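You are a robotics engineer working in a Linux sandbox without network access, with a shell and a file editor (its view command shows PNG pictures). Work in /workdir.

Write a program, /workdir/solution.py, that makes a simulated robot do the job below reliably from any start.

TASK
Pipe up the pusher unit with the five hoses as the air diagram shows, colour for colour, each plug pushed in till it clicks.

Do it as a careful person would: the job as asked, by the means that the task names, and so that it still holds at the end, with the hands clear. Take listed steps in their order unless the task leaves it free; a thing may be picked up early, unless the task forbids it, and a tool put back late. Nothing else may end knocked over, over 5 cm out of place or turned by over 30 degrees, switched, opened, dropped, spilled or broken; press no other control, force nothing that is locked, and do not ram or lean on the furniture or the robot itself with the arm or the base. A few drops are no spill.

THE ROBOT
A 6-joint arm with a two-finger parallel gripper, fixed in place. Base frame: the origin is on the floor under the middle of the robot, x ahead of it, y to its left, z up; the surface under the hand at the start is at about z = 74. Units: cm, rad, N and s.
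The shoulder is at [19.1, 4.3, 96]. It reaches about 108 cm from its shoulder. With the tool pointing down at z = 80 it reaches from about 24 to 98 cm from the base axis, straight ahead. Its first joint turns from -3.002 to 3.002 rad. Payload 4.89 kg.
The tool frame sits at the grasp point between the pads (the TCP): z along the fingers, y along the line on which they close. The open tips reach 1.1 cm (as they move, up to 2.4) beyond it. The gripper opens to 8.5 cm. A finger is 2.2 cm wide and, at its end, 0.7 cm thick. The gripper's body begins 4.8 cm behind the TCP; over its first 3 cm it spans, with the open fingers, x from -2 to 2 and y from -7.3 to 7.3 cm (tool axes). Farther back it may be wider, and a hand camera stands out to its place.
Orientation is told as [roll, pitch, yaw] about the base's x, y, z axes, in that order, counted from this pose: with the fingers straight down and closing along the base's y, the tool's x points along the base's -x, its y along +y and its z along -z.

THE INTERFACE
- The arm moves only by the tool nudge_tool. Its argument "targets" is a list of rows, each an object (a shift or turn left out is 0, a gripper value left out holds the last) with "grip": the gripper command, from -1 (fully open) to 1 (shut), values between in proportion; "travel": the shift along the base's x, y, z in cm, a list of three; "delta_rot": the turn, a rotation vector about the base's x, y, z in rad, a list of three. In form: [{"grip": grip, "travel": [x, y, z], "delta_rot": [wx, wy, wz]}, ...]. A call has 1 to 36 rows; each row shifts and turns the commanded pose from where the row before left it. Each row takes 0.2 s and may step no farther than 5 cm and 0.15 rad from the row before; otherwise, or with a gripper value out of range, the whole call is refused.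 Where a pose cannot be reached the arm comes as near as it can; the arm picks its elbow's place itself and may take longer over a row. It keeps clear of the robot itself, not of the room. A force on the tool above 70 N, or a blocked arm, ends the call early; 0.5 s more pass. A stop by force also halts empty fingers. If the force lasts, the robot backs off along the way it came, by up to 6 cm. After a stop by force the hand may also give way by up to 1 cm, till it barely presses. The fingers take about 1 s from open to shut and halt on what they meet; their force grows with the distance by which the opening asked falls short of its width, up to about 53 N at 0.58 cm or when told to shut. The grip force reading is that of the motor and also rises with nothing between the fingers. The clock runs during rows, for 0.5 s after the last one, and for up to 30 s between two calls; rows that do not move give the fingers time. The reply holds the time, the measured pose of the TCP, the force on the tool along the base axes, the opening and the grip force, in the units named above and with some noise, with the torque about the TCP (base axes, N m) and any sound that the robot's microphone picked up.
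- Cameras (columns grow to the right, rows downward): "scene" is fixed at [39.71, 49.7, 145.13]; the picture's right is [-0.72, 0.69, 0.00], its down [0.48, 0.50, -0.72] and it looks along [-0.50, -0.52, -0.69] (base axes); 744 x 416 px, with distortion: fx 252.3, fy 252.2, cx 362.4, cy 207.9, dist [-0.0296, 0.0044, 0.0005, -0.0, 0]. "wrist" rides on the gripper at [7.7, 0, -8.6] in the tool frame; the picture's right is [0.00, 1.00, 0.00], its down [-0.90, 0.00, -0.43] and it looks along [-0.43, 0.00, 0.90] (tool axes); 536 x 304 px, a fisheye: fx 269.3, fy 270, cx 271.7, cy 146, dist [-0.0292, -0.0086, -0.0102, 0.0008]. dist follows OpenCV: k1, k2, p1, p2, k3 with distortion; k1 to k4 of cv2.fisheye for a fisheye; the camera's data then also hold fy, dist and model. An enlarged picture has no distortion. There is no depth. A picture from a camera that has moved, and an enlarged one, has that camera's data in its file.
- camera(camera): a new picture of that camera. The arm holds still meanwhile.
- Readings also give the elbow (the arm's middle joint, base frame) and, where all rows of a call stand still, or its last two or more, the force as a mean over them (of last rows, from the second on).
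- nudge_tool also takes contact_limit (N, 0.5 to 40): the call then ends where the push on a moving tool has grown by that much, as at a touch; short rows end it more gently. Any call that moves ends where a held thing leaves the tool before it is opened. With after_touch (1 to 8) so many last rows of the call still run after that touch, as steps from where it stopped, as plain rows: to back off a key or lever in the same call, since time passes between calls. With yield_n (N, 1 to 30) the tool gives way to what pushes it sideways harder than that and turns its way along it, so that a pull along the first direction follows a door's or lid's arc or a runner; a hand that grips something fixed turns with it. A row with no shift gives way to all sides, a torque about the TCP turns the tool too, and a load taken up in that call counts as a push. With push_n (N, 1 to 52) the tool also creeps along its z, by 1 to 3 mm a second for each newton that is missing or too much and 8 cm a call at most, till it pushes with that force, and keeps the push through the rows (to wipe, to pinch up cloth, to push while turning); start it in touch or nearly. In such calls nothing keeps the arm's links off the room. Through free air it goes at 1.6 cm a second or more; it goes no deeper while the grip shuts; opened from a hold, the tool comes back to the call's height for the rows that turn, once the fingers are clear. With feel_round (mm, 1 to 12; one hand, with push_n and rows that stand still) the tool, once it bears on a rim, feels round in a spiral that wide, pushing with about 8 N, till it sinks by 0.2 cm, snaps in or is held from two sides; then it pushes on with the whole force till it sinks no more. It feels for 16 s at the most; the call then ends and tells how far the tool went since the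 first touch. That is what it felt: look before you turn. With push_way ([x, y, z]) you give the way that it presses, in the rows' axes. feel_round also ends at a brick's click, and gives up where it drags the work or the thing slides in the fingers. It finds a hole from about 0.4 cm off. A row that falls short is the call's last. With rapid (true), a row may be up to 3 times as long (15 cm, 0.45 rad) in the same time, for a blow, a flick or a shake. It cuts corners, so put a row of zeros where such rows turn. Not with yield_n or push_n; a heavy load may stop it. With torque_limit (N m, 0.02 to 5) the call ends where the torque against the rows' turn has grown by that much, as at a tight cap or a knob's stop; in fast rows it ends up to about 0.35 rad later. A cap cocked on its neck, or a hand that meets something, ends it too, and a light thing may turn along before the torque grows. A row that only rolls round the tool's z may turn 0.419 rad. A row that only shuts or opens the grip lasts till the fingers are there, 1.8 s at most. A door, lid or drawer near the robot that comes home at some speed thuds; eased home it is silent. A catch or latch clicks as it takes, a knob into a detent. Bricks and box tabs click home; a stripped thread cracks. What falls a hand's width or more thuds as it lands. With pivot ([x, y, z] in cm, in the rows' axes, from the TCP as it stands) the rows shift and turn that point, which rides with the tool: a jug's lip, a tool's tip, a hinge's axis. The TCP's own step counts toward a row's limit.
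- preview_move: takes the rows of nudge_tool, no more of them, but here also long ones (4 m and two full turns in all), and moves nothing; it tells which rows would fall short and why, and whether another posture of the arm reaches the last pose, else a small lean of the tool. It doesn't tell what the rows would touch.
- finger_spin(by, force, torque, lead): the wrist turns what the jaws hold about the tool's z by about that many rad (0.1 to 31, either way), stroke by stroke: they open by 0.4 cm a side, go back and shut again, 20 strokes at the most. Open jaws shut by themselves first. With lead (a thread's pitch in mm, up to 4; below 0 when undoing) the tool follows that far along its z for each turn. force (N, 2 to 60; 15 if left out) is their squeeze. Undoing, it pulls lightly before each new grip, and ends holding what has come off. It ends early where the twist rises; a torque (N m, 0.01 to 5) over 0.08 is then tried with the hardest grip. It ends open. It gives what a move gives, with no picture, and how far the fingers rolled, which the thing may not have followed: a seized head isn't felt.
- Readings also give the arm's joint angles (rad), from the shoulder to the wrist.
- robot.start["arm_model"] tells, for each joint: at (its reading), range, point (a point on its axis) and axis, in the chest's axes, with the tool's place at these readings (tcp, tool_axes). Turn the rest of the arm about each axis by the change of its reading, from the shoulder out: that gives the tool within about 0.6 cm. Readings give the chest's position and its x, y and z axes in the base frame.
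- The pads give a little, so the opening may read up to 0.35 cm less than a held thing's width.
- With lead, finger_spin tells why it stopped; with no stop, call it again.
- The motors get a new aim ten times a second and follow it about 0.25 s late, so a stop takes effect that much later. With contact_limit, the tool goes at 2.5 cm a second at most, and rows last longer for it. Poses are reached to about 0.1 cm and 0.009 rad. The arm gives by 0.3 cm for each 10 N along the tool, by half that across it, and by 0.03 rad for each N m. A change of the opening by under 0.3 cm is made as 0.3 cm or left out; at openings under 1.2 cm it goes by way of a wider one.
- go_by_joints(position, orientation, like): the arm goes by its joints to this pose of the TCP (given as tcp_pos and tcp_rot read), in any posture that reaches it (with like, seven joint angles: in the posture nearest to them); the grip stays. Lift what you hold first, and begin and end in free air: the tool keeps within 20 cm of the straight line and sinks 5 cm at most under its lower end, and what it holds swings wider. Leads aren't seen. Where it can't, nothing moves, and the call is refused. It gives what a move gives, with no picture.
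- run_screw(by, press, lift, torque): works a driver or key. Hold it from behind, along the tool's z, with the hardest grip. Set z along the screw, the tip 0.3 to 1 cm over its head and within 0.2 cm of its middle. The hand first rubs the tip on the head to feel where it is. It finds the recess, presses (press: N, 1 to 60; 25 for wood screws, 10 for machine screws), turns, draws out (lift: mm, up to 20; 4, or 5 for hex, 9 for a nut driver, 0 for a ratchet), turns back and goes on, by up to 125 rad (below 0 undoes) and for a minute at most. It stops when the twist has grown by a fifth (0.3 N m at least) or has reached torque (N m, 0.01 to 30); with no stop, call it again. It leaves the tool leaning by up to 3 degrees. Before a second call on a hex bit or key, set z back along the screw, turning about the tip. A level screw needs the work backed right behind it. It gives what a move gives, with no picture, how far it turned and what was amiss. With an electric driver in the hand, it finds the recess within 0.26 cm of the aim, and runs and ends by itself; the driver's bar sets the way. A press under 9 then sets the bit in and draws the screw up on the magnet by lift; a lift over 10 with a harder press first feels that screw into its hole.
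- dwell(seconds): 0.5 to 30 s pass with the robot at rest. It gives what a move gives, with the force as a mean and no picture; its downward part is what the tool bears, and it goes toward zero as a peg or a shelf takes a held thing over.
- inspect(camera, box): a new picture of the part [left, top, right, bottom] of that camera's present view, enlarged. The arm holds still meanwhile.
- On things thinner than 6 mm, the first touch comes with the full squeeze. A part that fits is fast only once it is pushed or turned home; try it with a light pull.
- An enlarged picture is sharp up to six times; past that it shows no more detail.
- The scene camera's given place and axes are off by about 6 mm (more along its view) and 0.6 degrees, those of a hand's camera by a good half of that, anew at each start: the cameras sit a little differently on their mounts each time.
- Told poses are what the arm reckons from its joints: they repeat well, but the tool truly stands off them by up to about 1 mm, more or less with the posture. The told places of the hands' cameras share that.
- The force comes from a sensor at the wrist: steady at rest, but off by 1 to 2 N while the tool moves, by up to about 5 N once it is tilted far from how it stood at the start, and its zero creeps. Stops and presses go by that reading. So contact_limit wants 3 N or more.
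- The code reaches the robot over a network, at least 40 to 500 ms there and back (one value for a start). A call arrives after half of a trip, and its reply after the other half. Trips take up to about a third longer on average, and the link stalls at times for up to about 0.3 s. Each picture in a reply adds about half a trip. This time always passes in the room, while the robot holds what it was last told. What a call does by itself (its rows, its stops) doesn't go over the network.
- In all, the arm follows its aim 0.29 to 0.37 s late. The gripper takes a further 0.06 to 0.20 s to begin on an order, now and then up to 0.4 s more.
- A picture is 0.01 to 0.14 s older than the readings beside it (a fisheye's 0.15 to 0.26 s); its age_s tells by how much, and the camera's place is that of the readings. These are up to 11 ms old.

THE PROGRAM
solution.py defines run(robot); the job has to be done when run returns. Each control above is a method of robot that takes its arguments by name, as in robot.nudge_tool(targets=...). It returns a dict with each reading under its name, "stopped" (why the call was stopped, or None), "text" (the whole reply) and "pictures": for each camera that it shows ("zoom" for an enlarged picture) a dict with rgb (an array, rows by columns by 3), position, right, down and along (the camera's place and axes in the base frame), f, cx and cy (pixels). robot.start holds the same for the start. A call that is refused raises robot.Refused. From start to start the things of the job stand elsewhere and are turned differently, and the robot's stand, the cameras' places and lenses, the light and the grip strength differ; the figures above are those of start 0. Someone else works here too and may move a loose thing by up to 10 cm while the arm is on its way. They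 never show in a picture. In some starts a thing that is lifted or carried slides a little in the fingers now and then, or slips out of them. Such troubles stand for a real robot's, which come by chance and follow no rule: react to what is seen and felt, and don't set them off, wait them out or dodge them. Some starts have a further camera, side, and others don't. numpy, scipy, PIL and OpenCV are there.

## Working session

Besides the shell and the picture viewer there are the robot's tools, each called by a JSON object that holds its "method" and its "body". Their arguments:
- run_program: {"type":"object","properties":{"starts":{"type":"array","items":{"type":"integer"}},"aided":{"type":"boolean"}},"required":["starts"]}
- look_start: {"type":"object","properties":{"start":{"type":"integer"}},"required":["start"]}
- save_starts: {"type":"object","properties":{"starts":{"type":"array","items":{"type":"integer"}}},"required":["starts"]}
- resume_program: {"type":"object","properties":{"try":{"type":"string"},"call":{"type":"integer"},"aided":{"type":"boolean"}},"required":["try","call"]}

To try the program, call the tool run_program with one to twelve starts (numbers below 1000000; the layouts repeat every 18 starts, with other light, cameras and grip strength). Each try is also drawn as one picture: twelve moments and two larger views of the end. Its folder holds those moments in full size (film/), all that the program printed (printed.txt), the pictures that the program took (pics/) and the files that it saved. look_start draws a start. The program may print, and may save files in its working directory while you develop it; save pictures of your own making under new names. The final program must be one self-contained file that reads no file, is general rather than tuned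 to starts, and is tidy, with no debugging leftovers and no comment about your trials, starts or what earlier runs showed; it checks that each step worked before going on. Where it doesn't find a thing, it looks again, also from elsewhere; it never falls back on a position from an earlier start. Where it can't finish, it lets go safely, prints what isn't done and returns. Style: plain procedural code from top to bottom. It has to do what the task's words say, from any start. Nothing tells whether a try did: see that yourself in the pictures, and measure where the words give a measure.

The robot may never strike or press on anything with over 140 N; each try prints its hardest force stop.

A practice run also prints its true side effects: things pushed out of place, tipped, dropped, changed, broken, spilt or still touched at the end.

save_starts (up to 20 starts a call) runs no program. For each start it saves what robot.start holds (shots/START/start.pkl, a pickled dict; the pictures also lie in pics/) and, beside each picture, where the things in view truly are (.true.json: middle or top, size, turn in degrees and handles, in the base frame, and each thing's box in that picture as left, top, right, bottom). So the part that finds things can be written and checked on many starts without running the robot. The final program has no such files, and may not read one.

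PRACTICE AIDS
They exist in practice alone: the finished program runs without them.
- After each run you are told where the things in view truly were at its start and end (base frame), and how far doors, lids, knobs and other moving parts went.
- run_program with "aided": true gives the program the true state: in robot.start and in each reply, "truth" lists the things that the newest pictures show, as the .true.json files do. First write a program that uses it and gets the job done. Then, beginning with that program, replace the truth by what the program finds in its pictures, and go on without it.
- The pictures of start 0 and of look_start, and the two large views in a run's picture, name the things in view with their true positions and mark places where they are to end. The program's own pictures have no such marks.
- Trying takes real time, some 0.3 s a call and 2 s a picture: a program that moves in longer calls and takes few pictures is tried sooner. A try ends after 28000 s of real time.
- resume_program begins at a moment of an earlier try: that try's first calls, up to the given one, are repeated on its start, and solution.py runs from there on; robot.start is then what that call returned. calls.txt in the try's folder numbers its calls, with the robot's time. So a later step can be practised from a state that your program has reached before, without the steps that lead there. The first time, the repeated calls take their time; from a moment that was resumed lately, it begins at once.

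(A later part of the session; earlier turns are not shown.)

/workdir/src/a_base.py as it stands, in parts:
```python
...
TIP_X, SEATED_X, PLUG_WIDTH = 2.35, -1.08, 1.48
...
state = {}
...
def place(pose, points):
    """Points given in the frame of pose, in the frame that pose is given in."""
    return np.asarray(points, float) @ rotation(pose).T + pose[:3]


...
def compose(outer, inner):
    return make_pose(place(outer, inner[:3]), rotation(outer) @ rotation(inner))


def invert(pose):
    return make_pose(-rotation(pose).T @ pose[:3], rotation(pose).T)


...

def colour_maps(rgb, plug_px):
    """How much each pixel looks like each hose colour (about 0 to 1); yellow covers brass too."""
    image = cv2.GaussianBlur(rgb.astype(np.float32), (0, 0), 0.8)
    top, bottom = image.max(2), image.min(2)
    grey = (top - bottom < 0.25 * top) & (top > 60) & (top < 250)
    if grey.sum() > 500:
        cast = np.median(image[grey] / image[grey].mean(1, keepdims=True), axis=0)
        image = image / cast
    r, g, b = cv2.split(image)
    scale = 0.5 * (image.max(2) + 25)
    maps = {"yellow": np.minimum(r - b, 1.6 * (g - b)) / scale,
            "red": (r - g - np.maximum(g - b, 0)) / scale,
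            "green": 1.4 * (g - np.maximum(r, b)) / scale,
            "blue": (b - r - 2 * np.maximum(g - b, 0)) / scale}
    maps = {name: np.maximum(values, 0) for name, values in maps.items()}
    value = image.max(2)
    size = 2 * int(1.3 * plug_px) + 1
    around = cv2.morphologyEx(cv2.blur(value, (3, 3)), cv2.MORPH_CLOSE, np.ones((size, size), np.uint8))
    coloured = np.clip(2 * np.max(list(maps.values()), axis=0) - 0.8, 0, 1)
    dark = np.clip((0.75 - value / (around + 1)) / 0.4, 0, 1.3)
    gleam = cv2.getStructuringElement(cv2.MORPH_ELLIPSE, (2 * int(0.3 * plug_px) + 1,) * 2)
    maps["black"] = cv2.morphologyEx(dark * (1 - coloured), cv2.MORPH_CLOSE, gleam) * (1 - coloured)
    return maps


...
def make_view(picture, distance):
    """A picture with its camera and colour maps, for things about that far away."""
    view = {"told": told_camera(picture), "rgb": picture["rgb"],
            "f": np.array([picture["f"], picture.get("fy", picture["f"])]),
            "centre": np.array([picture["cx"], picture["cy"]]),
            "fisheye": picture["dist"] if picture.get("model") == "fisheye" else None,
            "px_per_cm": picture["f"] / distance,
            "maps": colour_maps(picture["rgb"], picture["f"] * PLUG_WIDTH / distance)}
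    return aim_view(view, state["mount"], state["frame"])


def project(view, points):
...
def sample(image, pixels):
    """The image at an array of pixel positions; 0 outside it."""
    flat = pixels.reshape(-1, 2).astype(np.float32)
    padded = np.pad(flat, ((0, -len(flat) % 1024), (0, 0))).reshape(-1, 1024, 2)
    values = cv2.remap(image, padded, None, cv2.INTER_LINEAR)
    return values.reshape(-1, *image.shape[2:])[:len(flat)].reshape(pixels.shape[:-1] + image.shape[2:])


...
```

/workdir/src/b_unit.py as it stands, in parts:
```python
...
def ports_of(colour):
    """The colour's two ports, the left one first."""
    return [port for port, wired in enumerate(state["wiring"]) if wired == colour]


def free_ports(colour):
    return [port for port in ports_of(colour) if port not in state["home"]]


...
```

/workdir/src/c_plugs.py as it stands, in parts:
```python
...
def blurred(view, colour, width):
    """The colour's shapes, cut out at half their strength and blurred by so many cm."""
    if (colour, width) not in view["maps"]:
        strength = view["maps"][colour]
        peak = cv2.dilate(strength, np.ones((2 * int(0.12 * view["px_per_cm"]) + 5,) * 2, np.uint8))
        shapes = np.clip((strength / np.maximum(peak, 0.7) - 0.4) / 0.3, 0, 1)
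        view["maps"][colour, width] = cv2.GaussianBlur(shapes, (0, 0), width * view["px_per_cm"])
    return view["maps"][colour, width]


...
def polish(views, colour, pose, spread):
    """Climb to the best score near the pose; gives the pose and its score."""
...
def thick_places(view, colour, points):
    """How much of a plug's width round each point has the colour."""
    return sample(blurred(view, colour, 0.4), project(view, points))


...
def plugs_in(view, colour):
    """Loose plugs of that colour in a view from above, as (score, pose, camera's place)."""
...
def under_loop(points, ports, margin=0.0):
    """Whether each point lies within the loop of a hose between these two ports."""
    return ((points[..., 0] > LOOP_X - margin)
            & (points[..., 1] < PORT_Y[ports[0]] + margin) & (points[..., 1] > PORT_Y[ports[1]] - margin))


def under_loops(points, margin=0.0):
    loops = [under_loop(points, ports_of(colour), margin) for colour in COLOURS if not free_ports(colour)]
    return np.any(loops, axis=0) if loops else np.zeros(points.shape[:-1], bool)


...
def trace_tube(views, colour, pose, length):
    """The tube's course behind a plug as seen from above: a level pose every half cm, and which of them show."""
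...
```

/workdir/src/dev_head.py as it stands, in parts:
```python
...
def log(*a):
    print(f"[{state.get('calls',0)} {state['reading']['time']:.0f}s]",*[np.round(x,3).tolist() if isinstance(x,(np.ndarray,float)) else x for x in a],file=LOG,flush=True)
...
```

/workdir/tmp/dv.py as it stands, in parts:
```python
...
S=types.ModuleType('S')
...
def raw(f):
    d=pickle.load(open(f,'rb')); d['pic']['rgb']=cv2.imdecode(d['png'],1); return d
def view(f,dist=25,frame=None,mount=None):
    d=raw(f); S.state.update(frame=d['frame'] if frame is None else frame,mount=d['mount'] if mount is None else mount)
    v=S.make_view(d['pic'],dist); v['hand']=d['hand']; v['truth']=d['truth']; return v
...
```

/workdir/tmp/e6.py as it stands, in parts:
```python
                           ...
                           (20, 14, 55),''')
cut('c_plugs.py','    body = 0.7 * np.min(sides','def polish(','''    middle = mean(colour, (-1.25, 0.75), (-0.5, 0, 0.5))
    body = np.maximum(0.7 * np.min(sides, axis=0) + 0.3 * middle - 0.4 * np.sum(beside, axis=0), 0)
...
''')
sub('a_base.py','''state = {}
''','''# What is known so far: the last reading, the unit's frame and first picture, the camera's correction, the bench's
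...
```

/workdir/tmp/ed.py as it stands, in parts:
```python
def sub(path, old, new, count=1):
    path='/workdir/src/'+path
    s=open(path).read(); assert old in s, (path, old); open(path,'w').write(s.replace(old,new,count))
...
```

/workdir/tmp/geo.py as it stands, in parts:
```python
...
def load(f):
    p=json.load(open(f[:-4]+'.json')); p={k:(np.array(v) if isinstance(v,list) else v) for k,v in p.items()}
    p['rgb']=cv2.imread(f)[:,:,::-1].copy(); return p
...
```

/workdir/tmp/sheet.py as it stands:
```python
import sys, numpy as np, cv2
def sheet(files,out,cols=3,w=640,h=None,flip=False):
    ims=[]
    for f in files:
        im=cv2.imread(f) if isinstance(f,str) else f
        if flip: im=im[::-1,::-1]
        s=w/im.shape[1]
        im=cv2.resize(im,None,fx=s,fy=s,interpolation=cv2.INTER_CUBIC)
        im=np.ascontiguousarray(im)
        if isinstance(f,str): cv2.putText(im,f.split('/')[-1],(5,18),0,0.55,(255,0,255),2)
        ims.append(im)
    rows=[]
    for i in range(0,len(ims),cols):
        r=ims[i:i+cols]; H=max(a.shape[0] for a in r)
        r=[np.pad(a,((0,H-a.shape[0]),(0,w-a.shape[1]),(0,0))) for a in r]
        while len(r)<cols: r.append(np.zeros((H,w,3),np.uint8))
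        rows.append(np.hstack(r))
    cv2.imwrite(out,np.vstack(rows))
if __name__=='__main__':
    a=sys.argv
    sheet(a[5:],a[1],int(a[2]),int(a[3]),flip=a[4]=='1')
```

View /workdir/tmp/s.png

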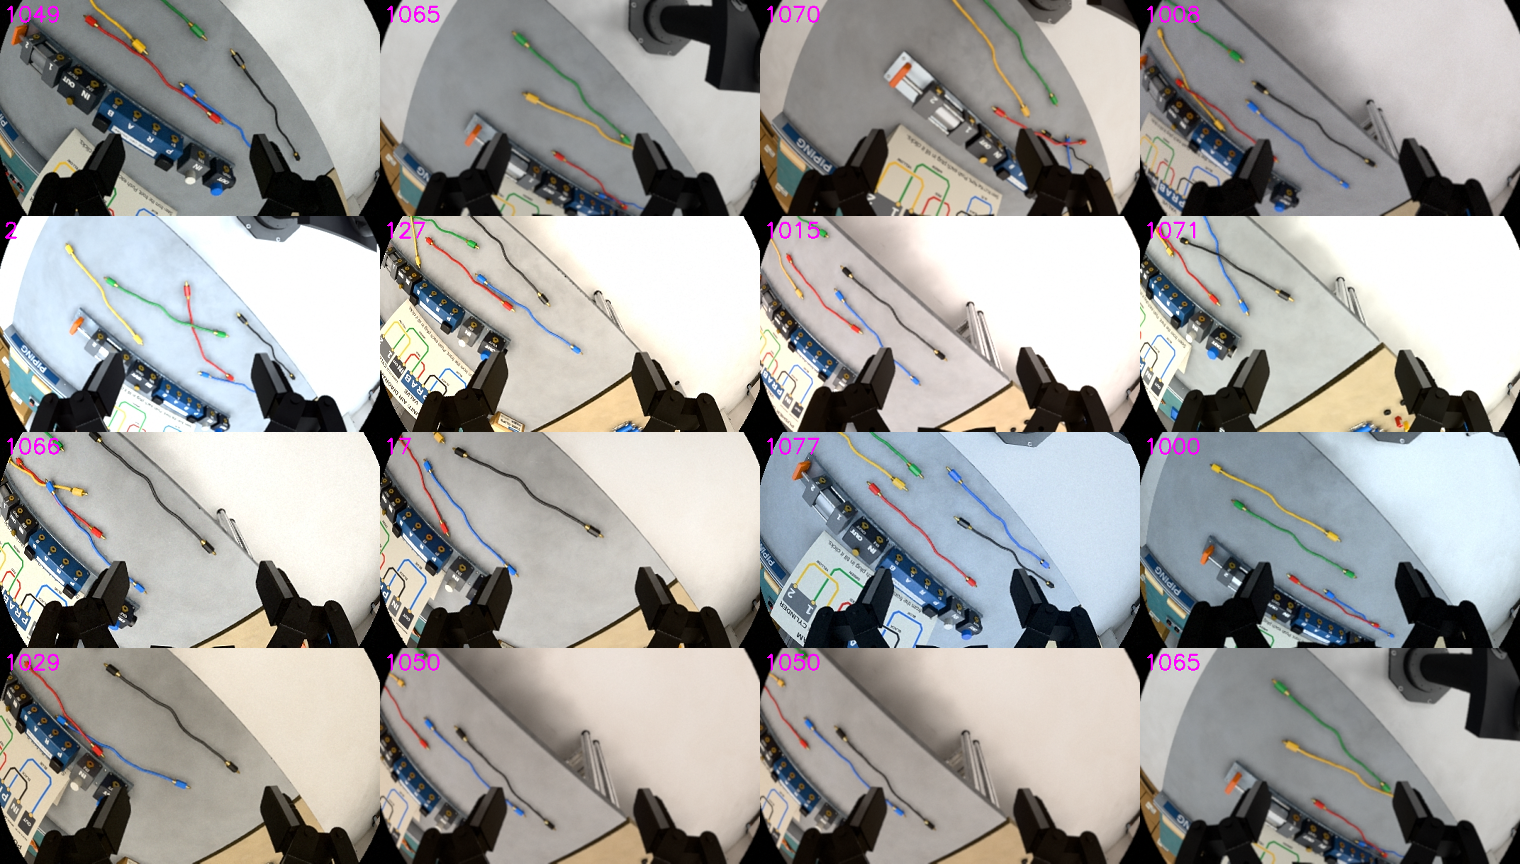

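```bash
cd /workdir; cat > tmp/svy.py <<'E'
# list survey views (camera ~54 cm above) of all runs
import sys; sys.path.insert(0,'/workdir/tmp')
from dv import *
out=[]
for f in sorted(glob.glob('/workdir/runs/01[0-9]_*/v*.pkl')+glob.glob('/workdir/runs/009_*/v*.pkl')+glob.glob('/workdir/runs/02*_*/v*.pkl')):
    d=pickle.load(open(f,'rb'))
    if 'box' in d['args'] and d['hand'][2]>38 and abs(d['hand'][4]-0.08)<0.02 and np.abs(d['frame']).sum()>0:
        im=cv2.imdecode(d['png'],1)
        out.append((f,bool(d['truth']),float(np.median(im[200:330]))))
pickle.dump(out,open('/workdir/tmp/svy.pkl','wb'))
import collections
c=collections.defaultdict(list)
for f,t,b in out: c[f.split('/')[3],t].append(b)
print(len(out)); print([(k[0],k[1]*1,len(v),int(np.median(v))) for k,v in c.items()])
E
python tmp/svy.py; python - <<'E'
import sys; sys.path.insert(0,'/workdir/tmp')
from dv import *
out=pickle.load(open('/workdir/tmp/svy.pkl','rb'))
f=[o for o in out if o[1]][0][0]; print(f); print(raw(f)['truth'][:3])
E
```

```text
1347
[('010_start1', 1, 13, 161), ('010_start3', 1, 23, 164), ('010_start4', 1, 25, 172), ('010_start5', 1, 25, 156), ('010_start6', 1, 26, 161), ('010_start7', 1, 24, 169), ('012_start1', 1, 27, 171), ('012_start10', 1, 22, 176), ('012_start11', 1, 23, 182), ('012_start12', 1, 22, 158), ('012_start8', 1, 36, 169), ('012_start9', 1, 31, 171), ('013_start13', 1, 24, 176), ('013_start14', 1, 21, 179), ('013_start15', 1, 21, 153), ('013_start16', 1, 26, 150), ('013_start17', 1, 23, 164), ('013_start18', 1, 27, 182), ('013_start20', 1, 22, 179), ('016_start109', 0, 30, 164), ('016_start111', 0, 24, 163), ('016_start112', 0, 22, 161), ('016_start113', 0, 21, 173), ('016_start114', 0, 26, 176), ('016_start115', 0, 20, 170), ('016_start116', 0, 148, 207), ('016_start117',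 0, 25, 167), ('016_start118', 0, 22, 179), ('016_start119', 0, 22, 204), ('016_start120', 0, 20, 190), ('016_start121', 0, 25, 156), ('017_start116', 1, 36, 205), ('017_start117', 1, 26, 169), ('017_start8', 1, 23, 165), ('017_start9', 1, 24, 172), ('018_start122', 0, 20, 175), ('018_start123', 0, 21, 180), ('018_start124', 0, 20, 149), ('018_start125', 0, 22, 172), ('018_start126', 0, 29, 145), ('018_start127', 0, 77, 236), ('018_start128', 0, 53, 165), ('018_start134', 0, 29, 163), ('018_start135', 0, 21, 156), ('018_start141', 0, 25, 205), ('018_start152', 0, 34, 149), ('018_start160', 0, 21, 166)]
/workdir/runs/010_start1/v0024.pkl
[{'name': 'blue hose', 'centre': [67.7, -13.1, 74.4], 'corners': [[58.2, -24.2, 74.7], [77.2, -2.0, 74.7], [77.2, -2.0, 74.7], [58.2, -24.2, 74.7]], 'top_z': 74.7}, {'name': 'blue hose plug', 'centre': [78.6, -0.4, 74.7], 'size': [1.6, 1.6, 4.7], 'yaw': -40.0, 'tilt': 90, 'foot_top_z': [73.7, 75.8]}, {'name': 'blue hose plug', 'centre': [56.8, -25.9, 74.7], 'size': [1.6, 1.6, 4.7], 'yaw': -40.0, 'tilt': 90, 'foot_top_z': [73.7, 75.8]}]
```

```bash
cd /workdir; python - <<'E'
import sys; sys.path.insert(0,'/workdir/tmp')
from dv import *
for k,c,pose in ((384,'green',[-22.6,6.9,0.74,0,0,1.95]),(538,'yellow',[-21.9,-0.9,0.74,0,0,1.85])):
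    v=view(f'runs/018_start127/v{k:04d}.pkl',54)
    S.state.update(edge=S.compose(S.state['frame'],np.r_[-31,0,0,0,0,0]),home={})
    p,s=S.polish([v],c,np.array(pose,float),[0.5,0.5,0,0,0.1,0.2]); print(p,s)
    pts=S.place(p,np.array([(-0.25,y,0) for y in np.arange(-1.2,1.21,0.15)]))
    px=S.project(v,pts)
    print(S.sample(v['rgb'],px).T); print(S.sample(v['maps'][c],px).round(2)); print(S.sample(S.blurred(v,c,0.09),px).round(2))
    pts=S.place(p,np.array([(x,0,0) for x in np.arange(-3,3.01,0.25)])); px=S.project(v,pts)
    print(S.sample(v['maps']['yellow'],px).round(2)); print(S.sample(S.blurred(v,'yellow',0.09),px).round(2)); print(S.thick_places(v,c,p[None,:3]))
E
```

```text
[-22.6    6.9    0.74   0.     0.     1.95] 0.0
[[221 213 108  56  50 181 201 203 201 101  41  47 119 171 201 228 245]
 [213 223 201 210 193 253 255 255 255 205 185 183 175 171 196 221 237]
 [201 198 118  85  74 181 190 192 193 112  71  75 119 155 183 209 225]]
[0.01 0.23 0.88 1.38 1.31 0.72 0.53 0.53 0.55 0.98 1.42 1.34 0.71 0.15 0.01 0.01 0.  ]
[0.   0.09 0.58 0.95 0.91 0.41 0.07 0.06 0.13 0.65 0.97 0.93 0.43 0.03 0.   0.   0.  ]
[0.   0.   0.11 0.96 1.08 1.01 0.32 0.   0.   0.   0.   0.   0.   0.   0.   0.   0.14 0.83 0.81 0.73 0.57 0.24 0.02 0.   0.  ]
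[0.   0.   0.04 0.65 0.8  0.73 0.13 0.   0.   0.   0.   0.   0.   0.   0.   0.   0.07 0.71 0.77 0.74 0.67 0.26 0.   0.   0.  ]
[0.439]
[-21.902  -1.404   0.74    0.      0.147   2.204] 0.025585312396287918
[[255 253 253 255 254 254 255 251 253 255 181 100  68 160  94  57 178]
 [240 241 247 254 254 254 255 238 233 233 157 105 140 231 198 144 195]
 [147 142 166 200 206 205 194 132  98  99  72  61  54 153  98  62 164]]
[0.64 0.68 0.5  0.28 0.21 0.22 0.35 0.74 1.02 1.01 0.92 0.56 0.12 0.   0.   0.   0.  ]
[0.95 0.98 0.74 0.21 0.02 0.01 0.17 0.69 0.98 1.   0.92 0.48 0.06 0.   0.   0.   0.  ]
[0.17 0.3  0.5  0.75 0.48 0.34 0.53 0.9  0.52 0.65 0.9  1.02 1.05 0.96 0.84 0.64 0.34 0.11 0.04 0.03 0.02 0.03 0.03 0.02 0.01]
[0.13 0.31 0.52 0.79 0.32 0.12 0.26 0.52 0.25 0.56 0.88 0.98 1.   0.98 0.88 0.59 0.21 0.02 0.   0.   0.   0.   0.   0.   0.  ]
[0.574]
```

```bash
cd /workdir; cat > tmp/t_det.py <<'E'
# usage: t_det.py tag gain [step]  : scores of true loose plugs and false finds in aided survey views
import sys; sys.path.insert(0,'/workdir/tmp')
from dv import *
cv2.setNumThreads(1)
tag,gain=sys.argv[1],float(sys.argv[2]); step=int(sys.argv[3]) if len(sys.argv)>3 else 7
if len(sys.argv)>4: exec(open(sys.argv[4]).read(),S.__dict__)
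fs=[o for o in pickle.load(open('/workdir/tmp/svy.pkl','rb')) if o[1]][::step]
res=[]
for f,_,b in fs:
    d=raw(f); S.state.update(frame=d['frame'],mount=d['mount'],home={})
    S.state['edge']=S.compose(d['frame'],np.r_[-31,0,0,0,0,0])
    if gain!=1: d['pic']['rgb']=np.clip(d['pic']['rgb']*(gain*165/b),0,255).astype(np.uint8)
    v=S.make_view(d['pic'],54); x,y=v['position'][:2]
    for c in S.COLOURS:
        T=np.array([S.place(S.invert(d['frame']),t['centre']) for t in d['truth'] if t['name']==c+' hose plug']).reshape(-1,3)
        onb=v['position']+(T-v['position'])*((v['position'][2]-0.74)/(v['position'][2]-T[:,2:]))
        found=S.plugs_in(v,c)
        for t,o in zip(T,onb):
            px=S.project(v,t)
            if t[2]<2.5 and t[2]>-1.5 and x-17<o[0]<-2 and px.min()>30 and px.max()<506 and abs(o[1]-y)<22:
                res.append(('T',f,c,max([s for s,p,_ in found if np.linalg.norm(p[:2]-o[:2])<1.2],default=0),t))
        for s,p,_ in found:
            if len(onb)==0 or np.linalg.norm(onb[:,:2]-p[:2],axis=1).min()>2.6: res.append(('F',f,c,s,p))
pickle.dump(res,open(f'/workdir/tmp/det_{tag}.pkl','wb'))
for c in S.COLOURS:
    t=np.array([r[3] for r in res if r[0]=='T' and r[2]==c]); fl=np.array([r[3] for r in res if r[0]=='F' and r[2]==c])
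    print(tag,c,len(t),'pct',np.percentile(t,(5,15,50)).round(2),'<.3:',(t<0.3).sum(),'<.65:',(t<0.65).sum(),'false>.3:',(fl>0.3).sum(),'>.5:',(fl>0.5).sum(),'>.65:',(fl>.65).sum())
E
cat > tmp/var1.py <<'E'
def blurred(view, colour, width):
    if (colour, width) not in view["maps"]:
        gleam = cv2.getStructuringElement(cv2.MORPH_ELLIPSE, (2 * int(0.45 * view["px_per_cm"]) + 1,) * 2)
        strength = cv2.morphologyEx(view["maps"][colour], cv2.MORPH_CLOSE, gleam)
        peak = cv2.dilate(strength, np.ones((2 * int(0.12 * view["px_per_cm"]) + 5,) * 2, np.uint8))
        shapes = np.clip((strength / np.maximum(peak, 0.7) - 0.4) / 0.3, 0, 1)
        view["maps"][colour, width] = cv2.GaussianBlur(shapes, (0, 0), width * view["px_per_cm"])
    return view["maps"][colour, width]
E
export OMP_NUM_THREADS=1; time ( (python tmp/t_det.py a1 1 7; python tmp/t_det.py b1 1 7 tmp/var1.py) > tmp/o1.txt & (python tmp/t_det.py a14 1.45 7; python tmp/t_det.py b14 1.45 7 tmp/var1.py) > tmp/o2.txt; wait); cat tmp/o1.txt tmp/o2.txt
```

```text
a1 blue 31 pct [0.25 0.78 0.91] <.3: 2 <.65: 3 false>.3: 0 >.5: 0 >.65: 0
a1 black 57 pct [0.63 0.75 0.92] <.3: 1 <.65: 5 false>.3: 26 >.5: 12 >.65: 5
a1 red 45 pct [0.56 0.86 0.93] <.3: 0 <.65: 3 false>.3: 0 >.5: 0 >.65: 0
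a1 green 43 pct [0.84 0.9  0.95] <.3: 0 <.65: 0 false>.3: 0 >.5: 0 >.65: 0
a1 yellow 28 pct [0.81 0.91 0.96] <.3: 0 <.65: 0 false>.3: 17 >.5: 9 >.65: 1
b1 blue 31 pct [0.7  0.89 0.95] <.3: 0 <.65: 2 false>.3: 1 >.5: 0 >.65: 0
b1 black 57 pct [0.69 0.82 0.95] <.3: 1 <.65: 1 false>.3: 30 >.5: 14 >.65: 5
b1 red 45 pct [0.72 0.9  0.98] <.3: 0 <.65: 1 false>.3: 0 >.5: 0 >.65: 0
b1 green 43 pct [0.89 0.97 0.99] <.3: 0 <.65: 0 false>.3: 0 >.5: 0 >.65: 0
b1 yellow 28 pct [0.85 0.97 0.99] <.3: 0 <.65: 0 false>.3: 26 >.5: 14 >.65: 6
a14 blue 31 pct [0.   0.   0.44] <.3: 11 <.65: 19 false>.3: 0 >.5: 0 >.65: 0
a14 black 57 pct [0.6  0.66 0.81] <.3: 1 <.65: 8 false>.3: 24 >.5: 13 >.65: 5
a14 red 45 pct [0.   0.48 0.82] <.3: 5 <.65: 12 false>.3: 0 >.5: 0 >.65: 0
a14 green 43 pct [0.03 0.42 0.8 ] <.3: 4 <.65: 11 false>.3: 0 >.5: 0 >.65: 0
a14 yellow 28 pct [0.   0.47 0.74] <.3: 4 <.65: 10 false>.3: 21 >.5: 10 >.65: 4
b14 blue 31 pct [0.63 0.86 0.94] <.3: 0 <.65: 2 false>.3: 0 >.5: 0 >.65: 0
b14 black 57 pct [0.68 0.77 0.95] <.3: 1 <.65: 2 false>.3: 29 >.5: 16 >.65: 7
b14 red 45 pct [0.69 0.9  0.97] <.3: 0 <.65: 1 false>.3: 0 >.5: 0 >.65: 0
b14 green 43 pct [0.89 0.97 0.99] <.3: 0 <.65: 0 false>.3: 0 >.5: 0 >.65: 0
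b14 yellow 28 pct [0.83 0.93 0.99] <.3: 0 <.65: 0 false>.3: 36 >.5: 20 >.65: 11
real	0m57.715s
user	1m51.124s
sys	0m0.646s
```

```bash
cd /workdir; python - <<'E'
import pickle,numpy as np
np.set_printoptions(precision=1,suppress=True,linewidth=150)
for tag in ('b1','b14'):
    res=pickle.load(open(f'tmp/det_{tag}.pkl','rb'))
    for r in res:
        if r[0]=='F' and r[3]>0.55: print(tag,r[1][14:],r[2],round(r[3],2),r[4][[0,1,4,5]])
    for r in res:
        if r[0]=='T' and r[3]<0.65: print(tag,'T',r[1][14:],r[2],round(r[3],2),r[4])
E
```

```text
b1 010_start4/v0426.pkl yellow 0.64 [-13.8  59.8  -0.2  -2.7]
b1 010_start4/v0426.pkl yellow 0.63 [-10.8  60.   -0.3   3.1]
b1 010_start5/v0472.pkl black 0.59 [-0.8 10.1 -0.3  1.7]
b1 012_start8/v0172.pkl black 0.84 [-38.8 -17.    0.3   1.6]
b1 012_start8/v0311.pkl black 0.74 [-38.8 -11.6   0.7   1.6]
b1 012_start8/v0485.pkl black 0.56 [-38.9  16.3   0.9   1.9]
b1 012_start8/v0510.pkl black 0.72 [-38.9  -3.6   0.6   1.7]
b1 012_start9/v0024.pkl yellow 0.68 [-0.7 61.7 -0.3 -2.8]
b1 013_start14/v0216.pkl yellow 0.65 [-5.  61.1 -0.2  0.1]
b1 013_start14/v0216.pkl yellow 0.62 [-8.8 60.5 -0.1 -2.9]
b1 017_start116/v0183.pkl black 0.56 [-39.2 -19.3   0.7  -2.1]
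b1 017_start116/v0490.pkl black 0.57 [-38.9 -24.7   0.7  -1.8]
b1 017_start116/v0490.pkl yellow 0.57 [-1.9 -7.  -0.2  3. ]
b1 017_start117/v0028.pkl yellow 0.69 [-0.4 61.6  0.3 -3.3]
b1 017_start117/v0135.pkl yellow 0.67 [-0.3 61.6 -0.4 -2.8]
b1 017_start117/v0413.pkl yellow 0.79 [-10.  -11.7  -0.3  -2.1]
b1 017_start8/v0032.pkl black 0.74 [-38.8 -24.6   0.8  -1.8]
b1 017_start8/v0356.pkl black 0.81 [-38.9 -23.3   0.2   1.6]
b1 017_start8/v0356.pkl yellow 0.57 [-4.3 -7.1 -0.  -3. ]
b1 017_start9/v0028.pkl yellow 0.67 [-0.4 61.7 -0.2 -2.9]
b1 T 012_start8/v0026.pkl blue 0.61 [-13.9  14.5   0.7]
b1 T 013_start14/v0216.pkl black 0 [-30.8  37.2   0.7]
b1 T 017_start116/v0030.pkl blue 0.51 [-13.8  14.5   0.8]
b1 T 017_start116/v0183.pkl red 0.55 [-2.1 -7.   0.7]
b14 010_start4/v0426.pkl yellow 0.72 [-12.8  60.   -0.3   0.1]
b14 012_start8/v0026.pkl black 0.6 [-39.   -5.8   0.   -1.7]
b14 012_start8/v0026.pkl black 0.67 [-39.3  -1.8   1.1   2.5]
b14 012_start8/v0172.pkl black 0.9 [-38.8 -17.    0.1   1.6]
b14 012_start8/v0172.pkl yellow 0.67 [-38.8 -18.4   0.7  -1.8]
b14 012_start8/v0311.pkl black 0.88 [-38.9 -12.2   0.5   1.5]
b14 012_start8/v0485.pkl black 0.69 [-38.9  16.4   0.9   2. ]
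b14 012_start8/v0510.pkl black 0.81 [-38.9  -3.6   0.7   1.8]
b14 012_start8/v0510.pkl yellow 0.66 [-38.8  -3.5   0.7   1.8]
b14 012_start9/v0024.pkl yellow 0.68 [-0.7 61.7 -0.3 -2.8]
b14 012_start9/v0456.pkl black 0.56 [-5.6 40.3 -0.4 -2.5]
b14 012_start9/v0456.pkl yellow 0.56 [-5.4 40.  -0.4 -2.8]
b14 013_start14/v0026.pkl black 0.6 [-39.8  -3.5   1.    1.9]
b14 013_start14/v0216.pkl black 0.61 [-39.8  13.9   0.6  -1.8]
b14 013_start14/v0216.pkl yellow 0.67 [-5.  61.1 -0.2  0.1]
b14 013_start14/v0216.pkl yellow 0.63 [-8.6 60.6  0.1 -3. ]
b14 017_start116/v0490.pkl black 0.62 [-38.9 -24.7   0.7  -1.8]
b14 017_start116/v0490.pkl yellow 0.57 [-1.7 -7.  -0.   2.9]
b14 017_start117/v0028.pkl yellow 0.71 [-0.4 61.6  0.3 -3.4]
b14 017_start117/v0135.pkl yellow 0.67 [-0.2 61.6 -0.4 -2.8]
b14 017_start117/v0413.pkl yellow 0.73 [ -9.8 -11.5  -0.4  -2. ]
b14 017_start8/v0032.pkl black 0.82 [-38.8 -24.6   0.7  -1.8]
b14 017_start8/v0032.pkl yellow 0.7 [-38.8 -24.7   0.9  -1.8]
b14 017_start8/v0207.pkl black 0.61 [-38.8 -18.3   0.9  -1.8]
b14 017_start8/v0356.pkl black 0.9 [-38.9 -24.5  -0.3  -1.5]
b14 017_start8/v0356.pkl yellow 0.71 [-38.9 -24.9   0.9  -1.9]
b14 017_start9/v0028.pkl yellow 0.82 [-0.  61.6  0.1 -3.3]
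b14 T 012_start8/v0026.pkl blue 0.49 [-13.9  14.5   0.7]
b14 T 013_start14/v0216.pkl black 0 [-30.8  37.2   0.7]
b14 T 017_start116/v0030.pkl blue 0.48 [-13.8  14.5   0.8]
b14 T 017_start116/v0030.pkl black 0.62 [-9.8  6.3  0.7]
b14 T 017_start116/v0183.pkl red 0.54 [-2.1 -7.   0.7]
```

```bash
cd /workdir; python - <<'E'
import sys; sys.path.insert(0,'tmp')
from ed import *
sub('c_plugs.py','''    """The colour's shapes, cut out at half their strength and blurred by so many cm."""
    if (colour, width) not in view["maps"]:
        strength = view["maps"][colour]
''','''    """The colour's shapes with their gleams filled in, cut out at half their strength and blurred by so many cm."""
    if (colour, width) not in view["maps"]:
        strength = fill_gleams(view["maps"][colour], view["px_per_cm"])
''')
sub('a_base.py','''def colour_maps(rgb, plug_px):''','''def fill_gleams(strength, px_per_cm):
    """The map with gaps up to the width of a plug's facet closed."""
    disc = cv2.getStructuringElement(cv2.MORPH_ELLIPSE, (2 * int(0.45 * px_per_cm) + 1,) * 2)
    return cv2.morphologyEx(strength, cv2.MORPH_CLOSE, disc)


def colour_maps(rgb, px_per_cm):''')
sub('a_base.py','size = 2 * int(1.3 * plug_px) + 1','size = 2 * int(1.3 * PLUG_WIDTH * px_per_cm) + 1')
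sub('a_base.py','''    gleam = cv2.getStructuringElement(cv2.MORPH_ELLIPSE, (2 * int(0.3 * plug_px) + 1,) * 2)
    maps["black"] = cv2.morphologyEx(dark * (1 - coloured), cv2.MORPH_CLOSE, gleam) * (1 - coloured)''','''    maps["black"] = fill_gleams(dark * (1 - coloured), px_per_cm) * (1 - coloured)''')
sub('a_base.py','picture["f"] * PLUG_WIDTH / distance)}','picture["f"] / distance)}')
E
cat tmp/ed.py; grep -n "colour_maps\|blurred(" src/*.py | cut -c1-140; awk -F'[][ ]' '$2>=20 && $2<=440' runs/018_start128/log.txt | grep -aE 'NEXT|free end|close|SHIFT|SETB|option' | cut -c1-150
```

```text
def sub(path, old, new, count=1):
    path='/workdir/src/'+path
    s=open(path).read(); assert old in s, (path, old); open(path,'w').write(s.replace(old,new,count))
def cut(path, start, end, new):
    path='/workdir/src/'+path
    s=open(path).read(); i=s.index(start); j=s.index(end,i) if end else len(s); open(path,'w').write(s[:i]+new+s[j:])
src/a_base.py:186:def colour_maps(rgb, px_per_cm):
src/a_base.py:231:            "maps": colour_maps(picture["rgb"], picture["f"] / distance)}
src/c_plugs.py:51:def blurred(view, colour, width):
src/c_plugs.py:67:        return np.mean([sample(blurred(view, name, 0.09), project(view, points)).mean(1) for view in views], axis=0)
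src/c_plugs.py:96:    return sample(blurred(view, colour, 0.4), project(view, points))
src/c_plugs.py:212:        return np.max([sample(blurred(view, colour, 0.15), project(view, points[:, :3])) for view in views], axis=0)
[32 53s]   option blue [-19.49, 40.25, 0.74, 0.0, 0.17, 1.85] 0.94 shown 0.98 False 2.0 4.06
[32 53s]   option blue [-9.26, 8.36, 0.74, 0.0, 0.23, -1.2] 0.91 shown 0.98 False 2.0 3.9
[32 53s]   option black [-29.5, 35.03, 0.74, 0.0, 0.15, 1.57] 0.94 shown 0.98 False 3.6 7.56
[32 53s]   option black [-30.01, 1.46, 0.74, 0.0, -0.13, -1.58] 0.94 shown 0.98 False 3.6 7.46
[32 53s]   option red [-25.18, -14.39, 0.74, 0.0, -0.03, -2.22] 0.98 shown 0.98 True 0.0 3.78
[32 53s]   option red [-14.07, 15.7, 0.74, 0.0, 0.05, 1.54] 0.97 shown 0.96 True 0.0 5.43
[32 53s]   option green [-13.27, -30.78, 0.74, 0.0, -0.19, -1.46] 0.95 shown 0.98 False 2.8 5.32
[32 53s]   option green [-22.83, 1.13, 0.74, 0.0, -0.09, 2.02] 0.89 shown 0.98 False 2.8 4.87
[32 53s]   option yellow [-11.98, -47.11, 0.74, 0.0, -0.18, -1.86] 0.96 shown 1.0 False 0.8 2.5
[32 53s]   option yellow [-4.98, -14.59, 0.74, 0.0, -0.11, 1.38] 0.94 shown 1.0 False 0.8 1.89
[32 53s] NEXT yellow port 7 side 1 tries 0
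[36 66s] close yellow [-4.87, -14.5, 0.76, 0.12, 0.0, 1.36] clutter [0.0, 0.0] [0.0, 0.0] []
[74 116s]   free end [([-11.7, -33.8, -0.0, -1.4], np.float64(1.17))] trace [-11.4, -34.7] 1.0 []
[74 116s] NEXT yellow port 9 side -1 tries 0
[78 122s] close yellow [-11.51, -33.93, 0.94, 0.27, 0.02, -1.35] clutter [0.06, 0.06] [0.0, 0.0] []
[86 139s] SETBACK the fingers do not hold the yellow plug
[92 150s]   free end [([-11.6, -33.8, -0.1, -1.3], np.float64(1.09))] trace [-11.3, -34.7] 1.0 []
[92 150s] NEXT yellow port 9 side -1 tries 1
[96 156s] close yellow [-11.4, -33.9, 0.79, 0.06, 0.01, -1.33] clutter [0.06, 0.13] [0.0, 0.0] []
[98 159s] SHIFT yellow [-14.294, -19.881, 2.55, 0.0, 0.0, 1.568] to [-18.642, -14.434, 3.0, 0.0, 0.0, 1.059]
[111 187s]   free end [([-23.2, -28.5, -0.1, -1.9], np.float64(1.18))] trace [-23.3, -29.7] 1.0 []
[111 187s] NEXT yellow port 9 side -1 tries 0
[115 193s] close yellow [-23.1, -28.89, 0.75, 0.07, 0.02, -1.86] clutter [0.03, 0.03] [0.0, 0.0] []
[159 255s]   option blue [-19.5, 40.26, 0.74, 0.0, -0.13, 1.9] 0.93 shown 0.98 False 2.0 4.05
[159 255s]   option blue [-9.24, 8.34, 0.74, 0.0, 0.1, -1.25] 0.89 shown 0.98 False 2.0 3.9
[159 255s]   option black [-29.53, 35.03, 0.74, 0.0, 0.07, 1.56] 0.94 shown 0.98 False 3.6 7.56
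[159 255s]   option black [-30.0, 1.42, 0.74, 0.0, 0.22, -1.61] 0.91 shown 0.98 False 3.6 7.46
[159 255s]   option red [-25.2, -14.55, 0.74, 0.0, 0.07, -2.22] 0.98 shown 0.93 True 0.0 3.8
[159 255s]   option red [-14.11, 15.76, 0.74, 0.0, 0.11, 1.54] 0.96 shown 0.91 True 0.0 5.24
[159 255s]   option green [-22.54, -24.65, 0.74, 0.0, 0.05, -1.76] 0.95 shown 1.0 False 0.8 3.6
[159 255s]   option green [-21.0, 8.73, 0.74, 0.0, 0.05, 1.69] 0.94 shown 0.98 False 0.8 3.5
[159 255s] NEXT green port 5 side 1 tries 0
[163 266s] close green [-20.98, 8.71, 0.83, -0.47, 0.01, 1.68] clutter [0.0, 0.0] [0.0, 0.0] []
[201 319s]   free end [([-24.5, -18.0, -0.1, -2.0], np.float64(1.24))] trace [-24.4, -18.9] 0.93 []
[201 319s] NEXT green port 8 side -1 tries 0
[205 325s] close green [-24.36, -18.03, 0.85, -0.45, 0.02, -2.02] clutter [0.27, 0.12] [0.0, 0.0] []
[213 337s] SETBACK the fingers do not get down beside the green plug
[219 349s]   free end [([-24.5, -18.1, 0.2, -2.0], np.float64(1.14))] trace [-24.3, -18.9] 0.93 []
[219 349s] NEXT green port 8 side -1 tries 1
[223 355s] close green [-24.4, -18.01, 0.9, 0.19, -0.02, -2.04] clutter [0.24, 0.05] [0.0, 0.0] []
[225 358s] SHIFT green [-15.507, -2.904, 2.55, 0.0, 0.0, 0.466] to [-14.206, -4.952, 3.0, 0.0, 0.0, 0.696]
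[239 384s]   free end [([-24.8, -17.7, 0.1, -2.0], np.float64(1.04))] trace [-24.7, -18.5] 0.93 []
[239 384s] NEXT green port 8 side -1 tries 2
[241 387s] SHIFT green [-15.304, -2.479, 2.55, 0.0, 0.0, 0.402] to [-14.574, -3.825, 3.0, 0.0, 0.0, 0.552]
[254 413s]   free end [([-25.4, -17.4, -0.0, -2.1], np.float64(0.91))] trace [-25.5, -18.3] 0.93 []
[254 413s] NEXT green port 8 side -1 tries 3
[258 418s] close green [-25.39, -17.39, 0.65, 0.14, 0.0, -2.12] clutter [0.65, 0.58] [0.0, 0.0] []
[266 431s] SETBACK the fingers do not get down beside the green plug
[276 450s]   option blue [-19.51, 40.27, 0.74, 0.0, 0.12, 1.86] 0.94 shown 0.98 False 2.0 4.06
[276 450s]   option blue [-9.25, 8.35, 0.74, 0.0, -0.08, -1.31] 0.91 shown 1.0 False 2.0 3.91
[276 450s]   option black [-29.53, 35.02, 0.74, 0.0, -0.06, 1.55] 0.96 shown 0.98 False 3.6 7.56
[276 450s]   option black [-29.99, 1.35, 0.74, 0.0, 0.07, -1.59] 0.92 shown 0.98 False 3.6 7.46
[276 450s]   option red [-13.5, 15.67, 0.74, 0.0, -0.01, 1.51] 0.96 shown 1.0 False 0.0 6.04
[276 450s]   option red [-25.49, -14.77, 0.74, 0.0, 0.11, -2.2] 0.95 shown 0.98 False 0.0 8.92
[276 450s] NEXT blue port 2 side -1 tries 0
[280 460s] close blue [-9.13, 8.37, 0.6, -0.05, -0.03, -1.27] clutter [0.0, 0.0] [0.0, 0.0] []
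[319 511s]   free end [([-25.3, 34.4, -0.0, 2.1], np.float64(1.22))] trace [-25.2, 35.2] 0.94 []
[319 511s] NEXT blue port 0 side 1 tries 0
[323 517s] close blue [-25.19, 34.35, 0.82, 0.29, 0.01, 2.07] clutter [0.0, 0.0] [0.0, 0.0] []
[368 580s]   option black [-29.99, 1.44, 0.74, 0.0, -0.07, -1.58] 0.94 shown 0.98 False 2.8 6.65
[368 580s]   option black [-29.42, 34.92, 0.74, 0.0, 0.35, 1.52] 0.94 shown 0.98 False 2.8 6.75
[368 580s]   option red [-25.49, -14.6, 0.74, 0.0, 0.09, -2.25] 0.94 shown 1.0 False 0.0 8.6
[368 580s]   option red [-13.23, 15.89, 0.74, 0.0, 0.13, 1.43] 0.94 shown 0.98 False 0.0 12.35
[368 580s] NEXT black port 3 side -1 tries 0
[372 588s] close black [-29.95, 1.44, 0.92, 0.49, 0.07, -1.57] clutter [0.0, 0.0] [0.0, 0.0] []
[411 644s]   free end [([-26.3, 29.1, -0.2, 2.2], np.float64(1.23))] trace [-26.4, 29.7] 0.94 []
[411 644s] NEXT black port 1 side 1 tries 0
[415 650s] close black [-26.18, 29.05, 0.56, -0.12, -0.01, 2.14] clutter [0.0, 0.0] [0.0, 0.0] []
```

```bash
cd /workdir; cat > tmp/t_thr.py <<'E'
import sys,re; sys.path.insert(0,'/workdir/tmp')
from dv import *
W={0:'blue',2:'blue',1:'black',3:'black',4:'red',6:'red',5:'green',8:'green',7:'yellow',9:'yellow'}
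S.state['wiring']=W
sv=[o[0] for o in pickle.load(open('/workdir/tmp/svy.pkl','rb'))]
n=0
for d in sorted(sum([glob.glob(f'/workdir/runs/{r}_*') for r in sys.argv[1:]],[])):
    L=open(d+'/log.txt').read().splitlines(); home={}; S.state['home']=home; cur=None
    for i,l in enumerate(L):
        call=int(l[1:].split()[0])
        m=re.search(r'NEXT (\w+) port (\d)',l)
        if m: cur=dict(colour=m[1],port=int(m[2]),call=call)
        m=re.search(r'close \w+ (\[.*?\])',l)
        if m and cur: cur['pose']=np.array(eval(m[1]))
        if 'heard: snap' in l and cur and cur['port'] not in home and 'pose' in cur:
            c=cur['colour']
            if c not in home.values():
                n+=1
                vs=[view(f,54) for f in sv if f.startswith(d+'/') and cur['call']-5<=int(f[-8:-4])<=cur['call']]
                course,shown=S.trace_tube(vs,c,cur['pose'],28)
                u=S.under_loops(course,-1.0)
                if u.any():
                    inside=[k for k in S.COLOURS if not S.free_ports(k) and S.under_loop(course,S.ports_of(k),-1).any() and S.ports_of(k)[0]<cur['port']<S.ports_of(k)[1]]
                    nxt=[x for x in L[i:] if 'free end' in x and 1][:1]
                    j=next((k for k in range(i+1,len(L)) if 'heard: snap' in L[k] and int(L[k][1:].split()[0])>call+15),len(L))
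                    print(d[14:],cur['call'],c,cur['port'],cur['pose'][[0,1,5]].round(1),'under from',u.argmax()/2,'len',u.sum()/2,'maxx',course[u,0].max().round(),inside,'then shifts',sum('SHIFT' in x for x in L[i:j]),nxt[0].split('free end')[1][:28] if nxt else '')
            home[cur['port']]=c
print(n)
E
python tmp/t_thr.py 012 013 016 017 018
```

```text
Traceback (most recent call last):
  File "/workdir/tmp/t_thr.py", line 21, in <module>
    u=S.under_loops(course,-1.0)
  File "S", line 706, in under_loops
  File "S", line 702, in under_loop
IndexError: list index out of range
```

```bash
cd /workdir; grep -n "def ports_of" -A8 src/b_unit.py; sed -i "s/S.state\['wiring'\]=W/S.state['wiring']=[W[k] for k in range(10)]/" tmp/t_thr.py; python tmp/t_thr.py 012 013 016 017 018
```

```text
187:def ports_of(colour):
188-    """The colour's two ports, the left one first."""
189-    return [port for port, wired in enumerate(state["wiring"]) if wired == colour]
190-
191-
192-def free_ports(colour):
193-    return [port for port in ports_of(colour) if port not in state["home"]]
194-
195-
012_start1 399 green 5 [-18.7   6.    1.5] under from 27.5 len 0.5 maxx -14.0 [] then shifts 0  [([-24.9, -17.8, 0.2, -2.0]
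012_start11 301 red 4 [-11.4  14.3   1.6] under from 11.5 len 12.5 maxx -11.0 [] then shifts 0  [([-25.3, -13.2, 0.3, -2.0]
012_start8 356 black 1 [-16.7  39.2   1.8] under from 8.5 len 13.0 maxx -12.0 ['blue'] then shifts 2  [([-31.1, 17.3, 1.1, -3.1],
012_start8 512 red 4 [-18.   13.2   2. ] under from 11.5 len 17.0 maxx -4.0 [] then shifts 1  [([-30.7, 3.1, 1.0, -3.2], 
012_start9 382 black 1 [-17.7  38.1   1.8] under from 13.5 len 7.5 maxx -12.0 ['blue'] then shifts 1  [([-5.4, -2.4, -0.2, 2.1], 
013_start15 397 green 8 [-14.5 -42.5  -1.6] under from 18.5 len 0.5 maxx -14.0 ['yellow'] then shifts 0  [([-24.7, 5.2, -0.3, 2.0], 
013_start18 273 red 4 [-8.7 12.6  1.6] under from 21.0 len 7.5 maxx -7.0 [] then shifts 1  [([-11.8, -20.0, 0.2, -1.3]
016_start109 556 green 5 [-18.5   6.6   1.5] under from 27.0 len 1.5 maxx -14.0 [] then shifts 0  [([-23.3, -18.6, -0.4, -2.0
016_start112 215 red 4 [-10.5  13.1   1.7] under from 10.5 len 14.0 maxx -8.0 [] then shifts 0  [([-17.1, -17.9, 0.2, -1.6]
016_start112 309 yellow 9 [ -3.9 -24.5  -1.2] under from 10.5 len 14.5 maxx -9.0 [] then shifts 2  [([-14.8, 2.8, -0.1, 1.8], 
016_start116 266 black 1 [-16.7  39.2   1.8] under from 8.5 len 13.0 maxx -12.0 ['blue'] then shifts 1  [([-15.4, -2.0, 0.1, -1.5],
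016_start117 402 black 1 [-17.1  37.    1.8] under from 9.5 len 10.0 maxx -13.0 ['blue'] then shifts 2  [([-2.3, -9.1, -0.0, -2.5],
016_start119 233 red 4 [-11.4  14.3   1.6] under from 22.5 len 1.5 maxx -14.0 [] then shifts 0  [([-21.2, -16.0, 0.2, -1.8]
017_start116 260 black 3 [-9.9  6.3 -1.4] under from 8.0 len 13.5 maxx -12.0 [] then shifts 1  [([-31.1, 15.4, 1.1, 3.0], 
017_start116 529 red 6 [-19.6  -7.   -1.9] under from 17.5 len 11.0 maxx -13.0 [] then shifts 1  [([-14.6, 22.8, 0.2, 1.9], 
017_start117 317 blue 0 [-8.  30.8  1.1] under from 8.5 len 3.5 maxx -13.0 [] then shifts 0  [([-26.3, 11.3, 0.2, -2.1],
017_start8 356 black 1 [-16.7  39.2   1.8] under from 8.5 len 13.5 maxx -12.0 ['blue'] then shifts 0  [([-17.8, -1.5, 0.1, 4.5], 
017_start8 445 red 4 [-26.7  21.4   2.6] under from 12.5 len 3.5 maxx -12.0 [] then shifts 1  [([-12.8, 17.1, 0.1, 1.1], 
018_start123 414 green 8 [-14.5 -42.5  -1.5] under from 18.0 len 1.5 maxx -14.0 ['yellow'] then shifts 1  [([-30.7, -11.5, -1.2, 2.3]
018_start126 162 yellow 9 [ -8.2 -29.   -1.8] under from 24.5 len 4.0 maxx -2.0 [] then shifts 1  [([-17.3, -0.7, -0.3, 1.7],
018_start128 577 red 6 [-19.  -17.3  -2.1] under from 6.5 len 13.0 maxx -7.0 ['green'] then shifts 12  [] trace [12.5, 4.0] 0.51 [
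018_start134 250 black 1 [-16.7  39.1   1.8] under from 8.5 len 13.5 maxx -12.0 ['blue'] then shifts 1  [([-15.3, -2.3, -0.1, -1.6]
018_start135 412 black 1 [-18.2  37.9   1.8] under from 14.0 len 7.0 maxx -12.0 ['blue'] then shifts 1  [([-5.4, -3.9, 0.0, -1.4], 
018_start141 418 green 8 [-14.5 -42.5  -1.6] under from 18.5 len 1.0 maxx -14.0 ['yellow'] then shifts 1  [([-30.9, -11.3, 1.0, -3.1]
018_start152 265 black 1 [-16.8  39.2   1.8] under from 9.0 len 12.5 maxx -12.0 ['blue'] then shifts 1  [([-15.6, -2.5, 0.1, -1.6],
204
```

```bash
cd /workdir; cat build.sh; cat src/t1.py; sed -n '/^def view_of_unit/,/^def read_diagram/p' src/b_unit.py | head -70; grep -a "frame\|edge" runs/018_start128/log.txt | head; sed -n '568,580p' runs/018_start128/calls.txt | cut -c1-120
```

```text
#!/bin/bash
cd /workdir/src
if [ "$1" = final ]; then cat [a-e]_*.py | grep -v '# DEV$' > ../solution.py
else (cat [a-e]_*.py; cat dev_head.py; echo; echo 'def _quiet(): pass') > ../solution.py; fi
python3 -m pyflakes ../solution.py 2>/dev/null; python3 -m py_compile ../solution.py && wc -l ../solution.py
def run(robot):
    robot=Spy(robot)
    state.update(robot=robot,reading=robot.start,frame=np.zeros(6),mount=np.zeros(6),heard="")
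    lens=make_view(robot.start['pictures']['wrist'],40); hand=hand_pose()
    lens['position'],lens['axes']=place(invert(hand),lens['position']),rotation(hand).T@lens['axes']
    state['lens']=lens
    try:
        search_unit(); log(state['frame'],state['mount'])
        log(read_diagram())
    except Setback as e: log(e)
    travel_to([-23,0,41,0,0.12,0],0,settle=2,opening=2.5)
    wide_view(50)
    for y in (36,0,-36): zoom_view(np.array([-22.,y,0]),44)
def view_of_unit():
    """A wide view of the whole unit, always from the same place in its frame."""
    travel_to(pose_to_see(np.array([4.0, 1.0, TOP_Z]), 48, 0.2, (0, -0.25, 0)), 16, settle=2, opening=FULL_OPENING)
    return wide_view(48)


def match_unit(view, guess, cell, reach, turns):
    """The pose near the guess at which the unit's top looks most as it did at first, and how much so."""
    def laid_flat(source, pose, margin):
        grid = level_grid((0.5 - margin, 8 + margin), (-32 - margin, 34 + margin), TOP_Z, cell)
        return sample(source["rgb"], project(source, place(pose, grid)))

    template, matches = laid_flat(state["portrait"], np.zeros(6), 0), []
    for turn in turns:
        pose = guess + [0, 0, 0, 0, 0, turn]
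        scores = cv2.matchTemplate(laid_flat(view, pose, reach), template, cv2.TM_CCOEFF_NORMED)
        _, match, _, (column, row) = cv2.minMaxLoc(scores)
        matches.append((compose(pose, np.r_[row * cell - reach, column * cell - reach, 0, 0, 0, 0]), match))
    return best_fit(matches)


def follow_unit():
    """The unit is not bolted down: see whether it has moved, and move the frame along with it."""
    for _ in range(5):
        view = view_of_unit()
        moved, _ = match_unit(view, np.zeros(6), 0.3, 12, np.linspace(-0.5, 0.5, 101))
        moved, match = match_unit(view, moved, 0.05, 0.5, np.linspace(-0.012, 0.012, 13))
        log("unit", moved, match)  # DEV
        if match < 0.4:
            break
        if np.linalg.norm(moved[:2]) + 30 * abs(moved[5]) < 0.15:
            return
        state["frame"] = compose(state["frame"], moved)
    raise Setback("the pusher unit is not where it was")


def wiring_in(view):
    """The colour of the line at each port of the diagram, left to right, or None.

    Just under the row of ports, a cut across the sheet meets ten lines, two of each colour.
    """
    rgb = cv2.GaussianBlur(view["rgb"], (0, 0), 0.8)
    paper = cv2.morphologyEx(rgb.max(2), cv2.MORPH_CLOSE, np.ones((25, 25), np.uint8))
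    strength = np.stack([view["maps"][colour] for colour in COLOURS])
    labels = np.where(strength.max(0) > 0.55, strength.argmax(0) + 1, 0).astype(np.uint8)
    labels[(labels == 0) & (rgb.min(2) < 0.35 * np.percentile(paper, 75))] = 6
    height, width = labels.shape
    votes = Counter()
    for degrees in range(-24, 25, 3):
        turn = cv2.getRotationMatrix2D((width / 2, height / 2), 180 + degrees, 1)
        for line in cv2.warpAffine(labels, turn, (width, height), flags=cv2.INTER_NEAREST):
            cuts = np.flatnonzero(np.diff(np.r_[0, line > 0, 0].astype(int))).reshape(-1, 2)
            runs = [(np.bincount(line[a:b]).argmax() - 1, b - a) for a, b in cuts if b - a >= 3]
            for first in range(len(runs) - 9):
                colours, widths = zip(*runs[first:first + 10])
                if sorted(colours) == sorted(2 * list(range(5))) and max(widths) <= 2.2 * min(widths):
                    votes[tuple(COLOURS[k] for k in colours)] += 1
    ranked = votes.most_common(2) + [(None, 0)] * 2
    return ranked[0][0] if ranked[0][1] >= max(15, 3 * ranked[1][1]) else None


def ports_of(colour):
    """The colour's two ports, the left one first."""
    return [port for port, wired in enumerate(state["wiring"]) if wired == colour]


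def free_ports(colour):
    return [port for port in ports_of(colour) if port not in state["home"]]


[24 39s] frame [63.616, -57.982, 73.944, 0.0, 0.0, -0.774] [0.221, 0.059, 0.05, -0.002, 0.001, 0.002] ('blue', 'black', 'blue', 'black', 'red', 'green', 'red', 'yellow', 'green', 'yellow')
[32 53s] edge [-33.2, -0.0, 0.0, 0.0, 0.0, -0.01]
568 894.8 s nudge_tool
569 896.4 s nudge_tool
570 899.6 s nudge_tool
571 899.8 s camera
572 904.0 s nudge_tool
573 904.2 s inspect
574 907.3 s nudge_tool
575 907.5 s inspect
576 910.6 s nudge_tool
577 910.8 s inspect
578 915.0 s nudge_tool
579 915.2 s inspect
580 917.2 s nudge_tool
```

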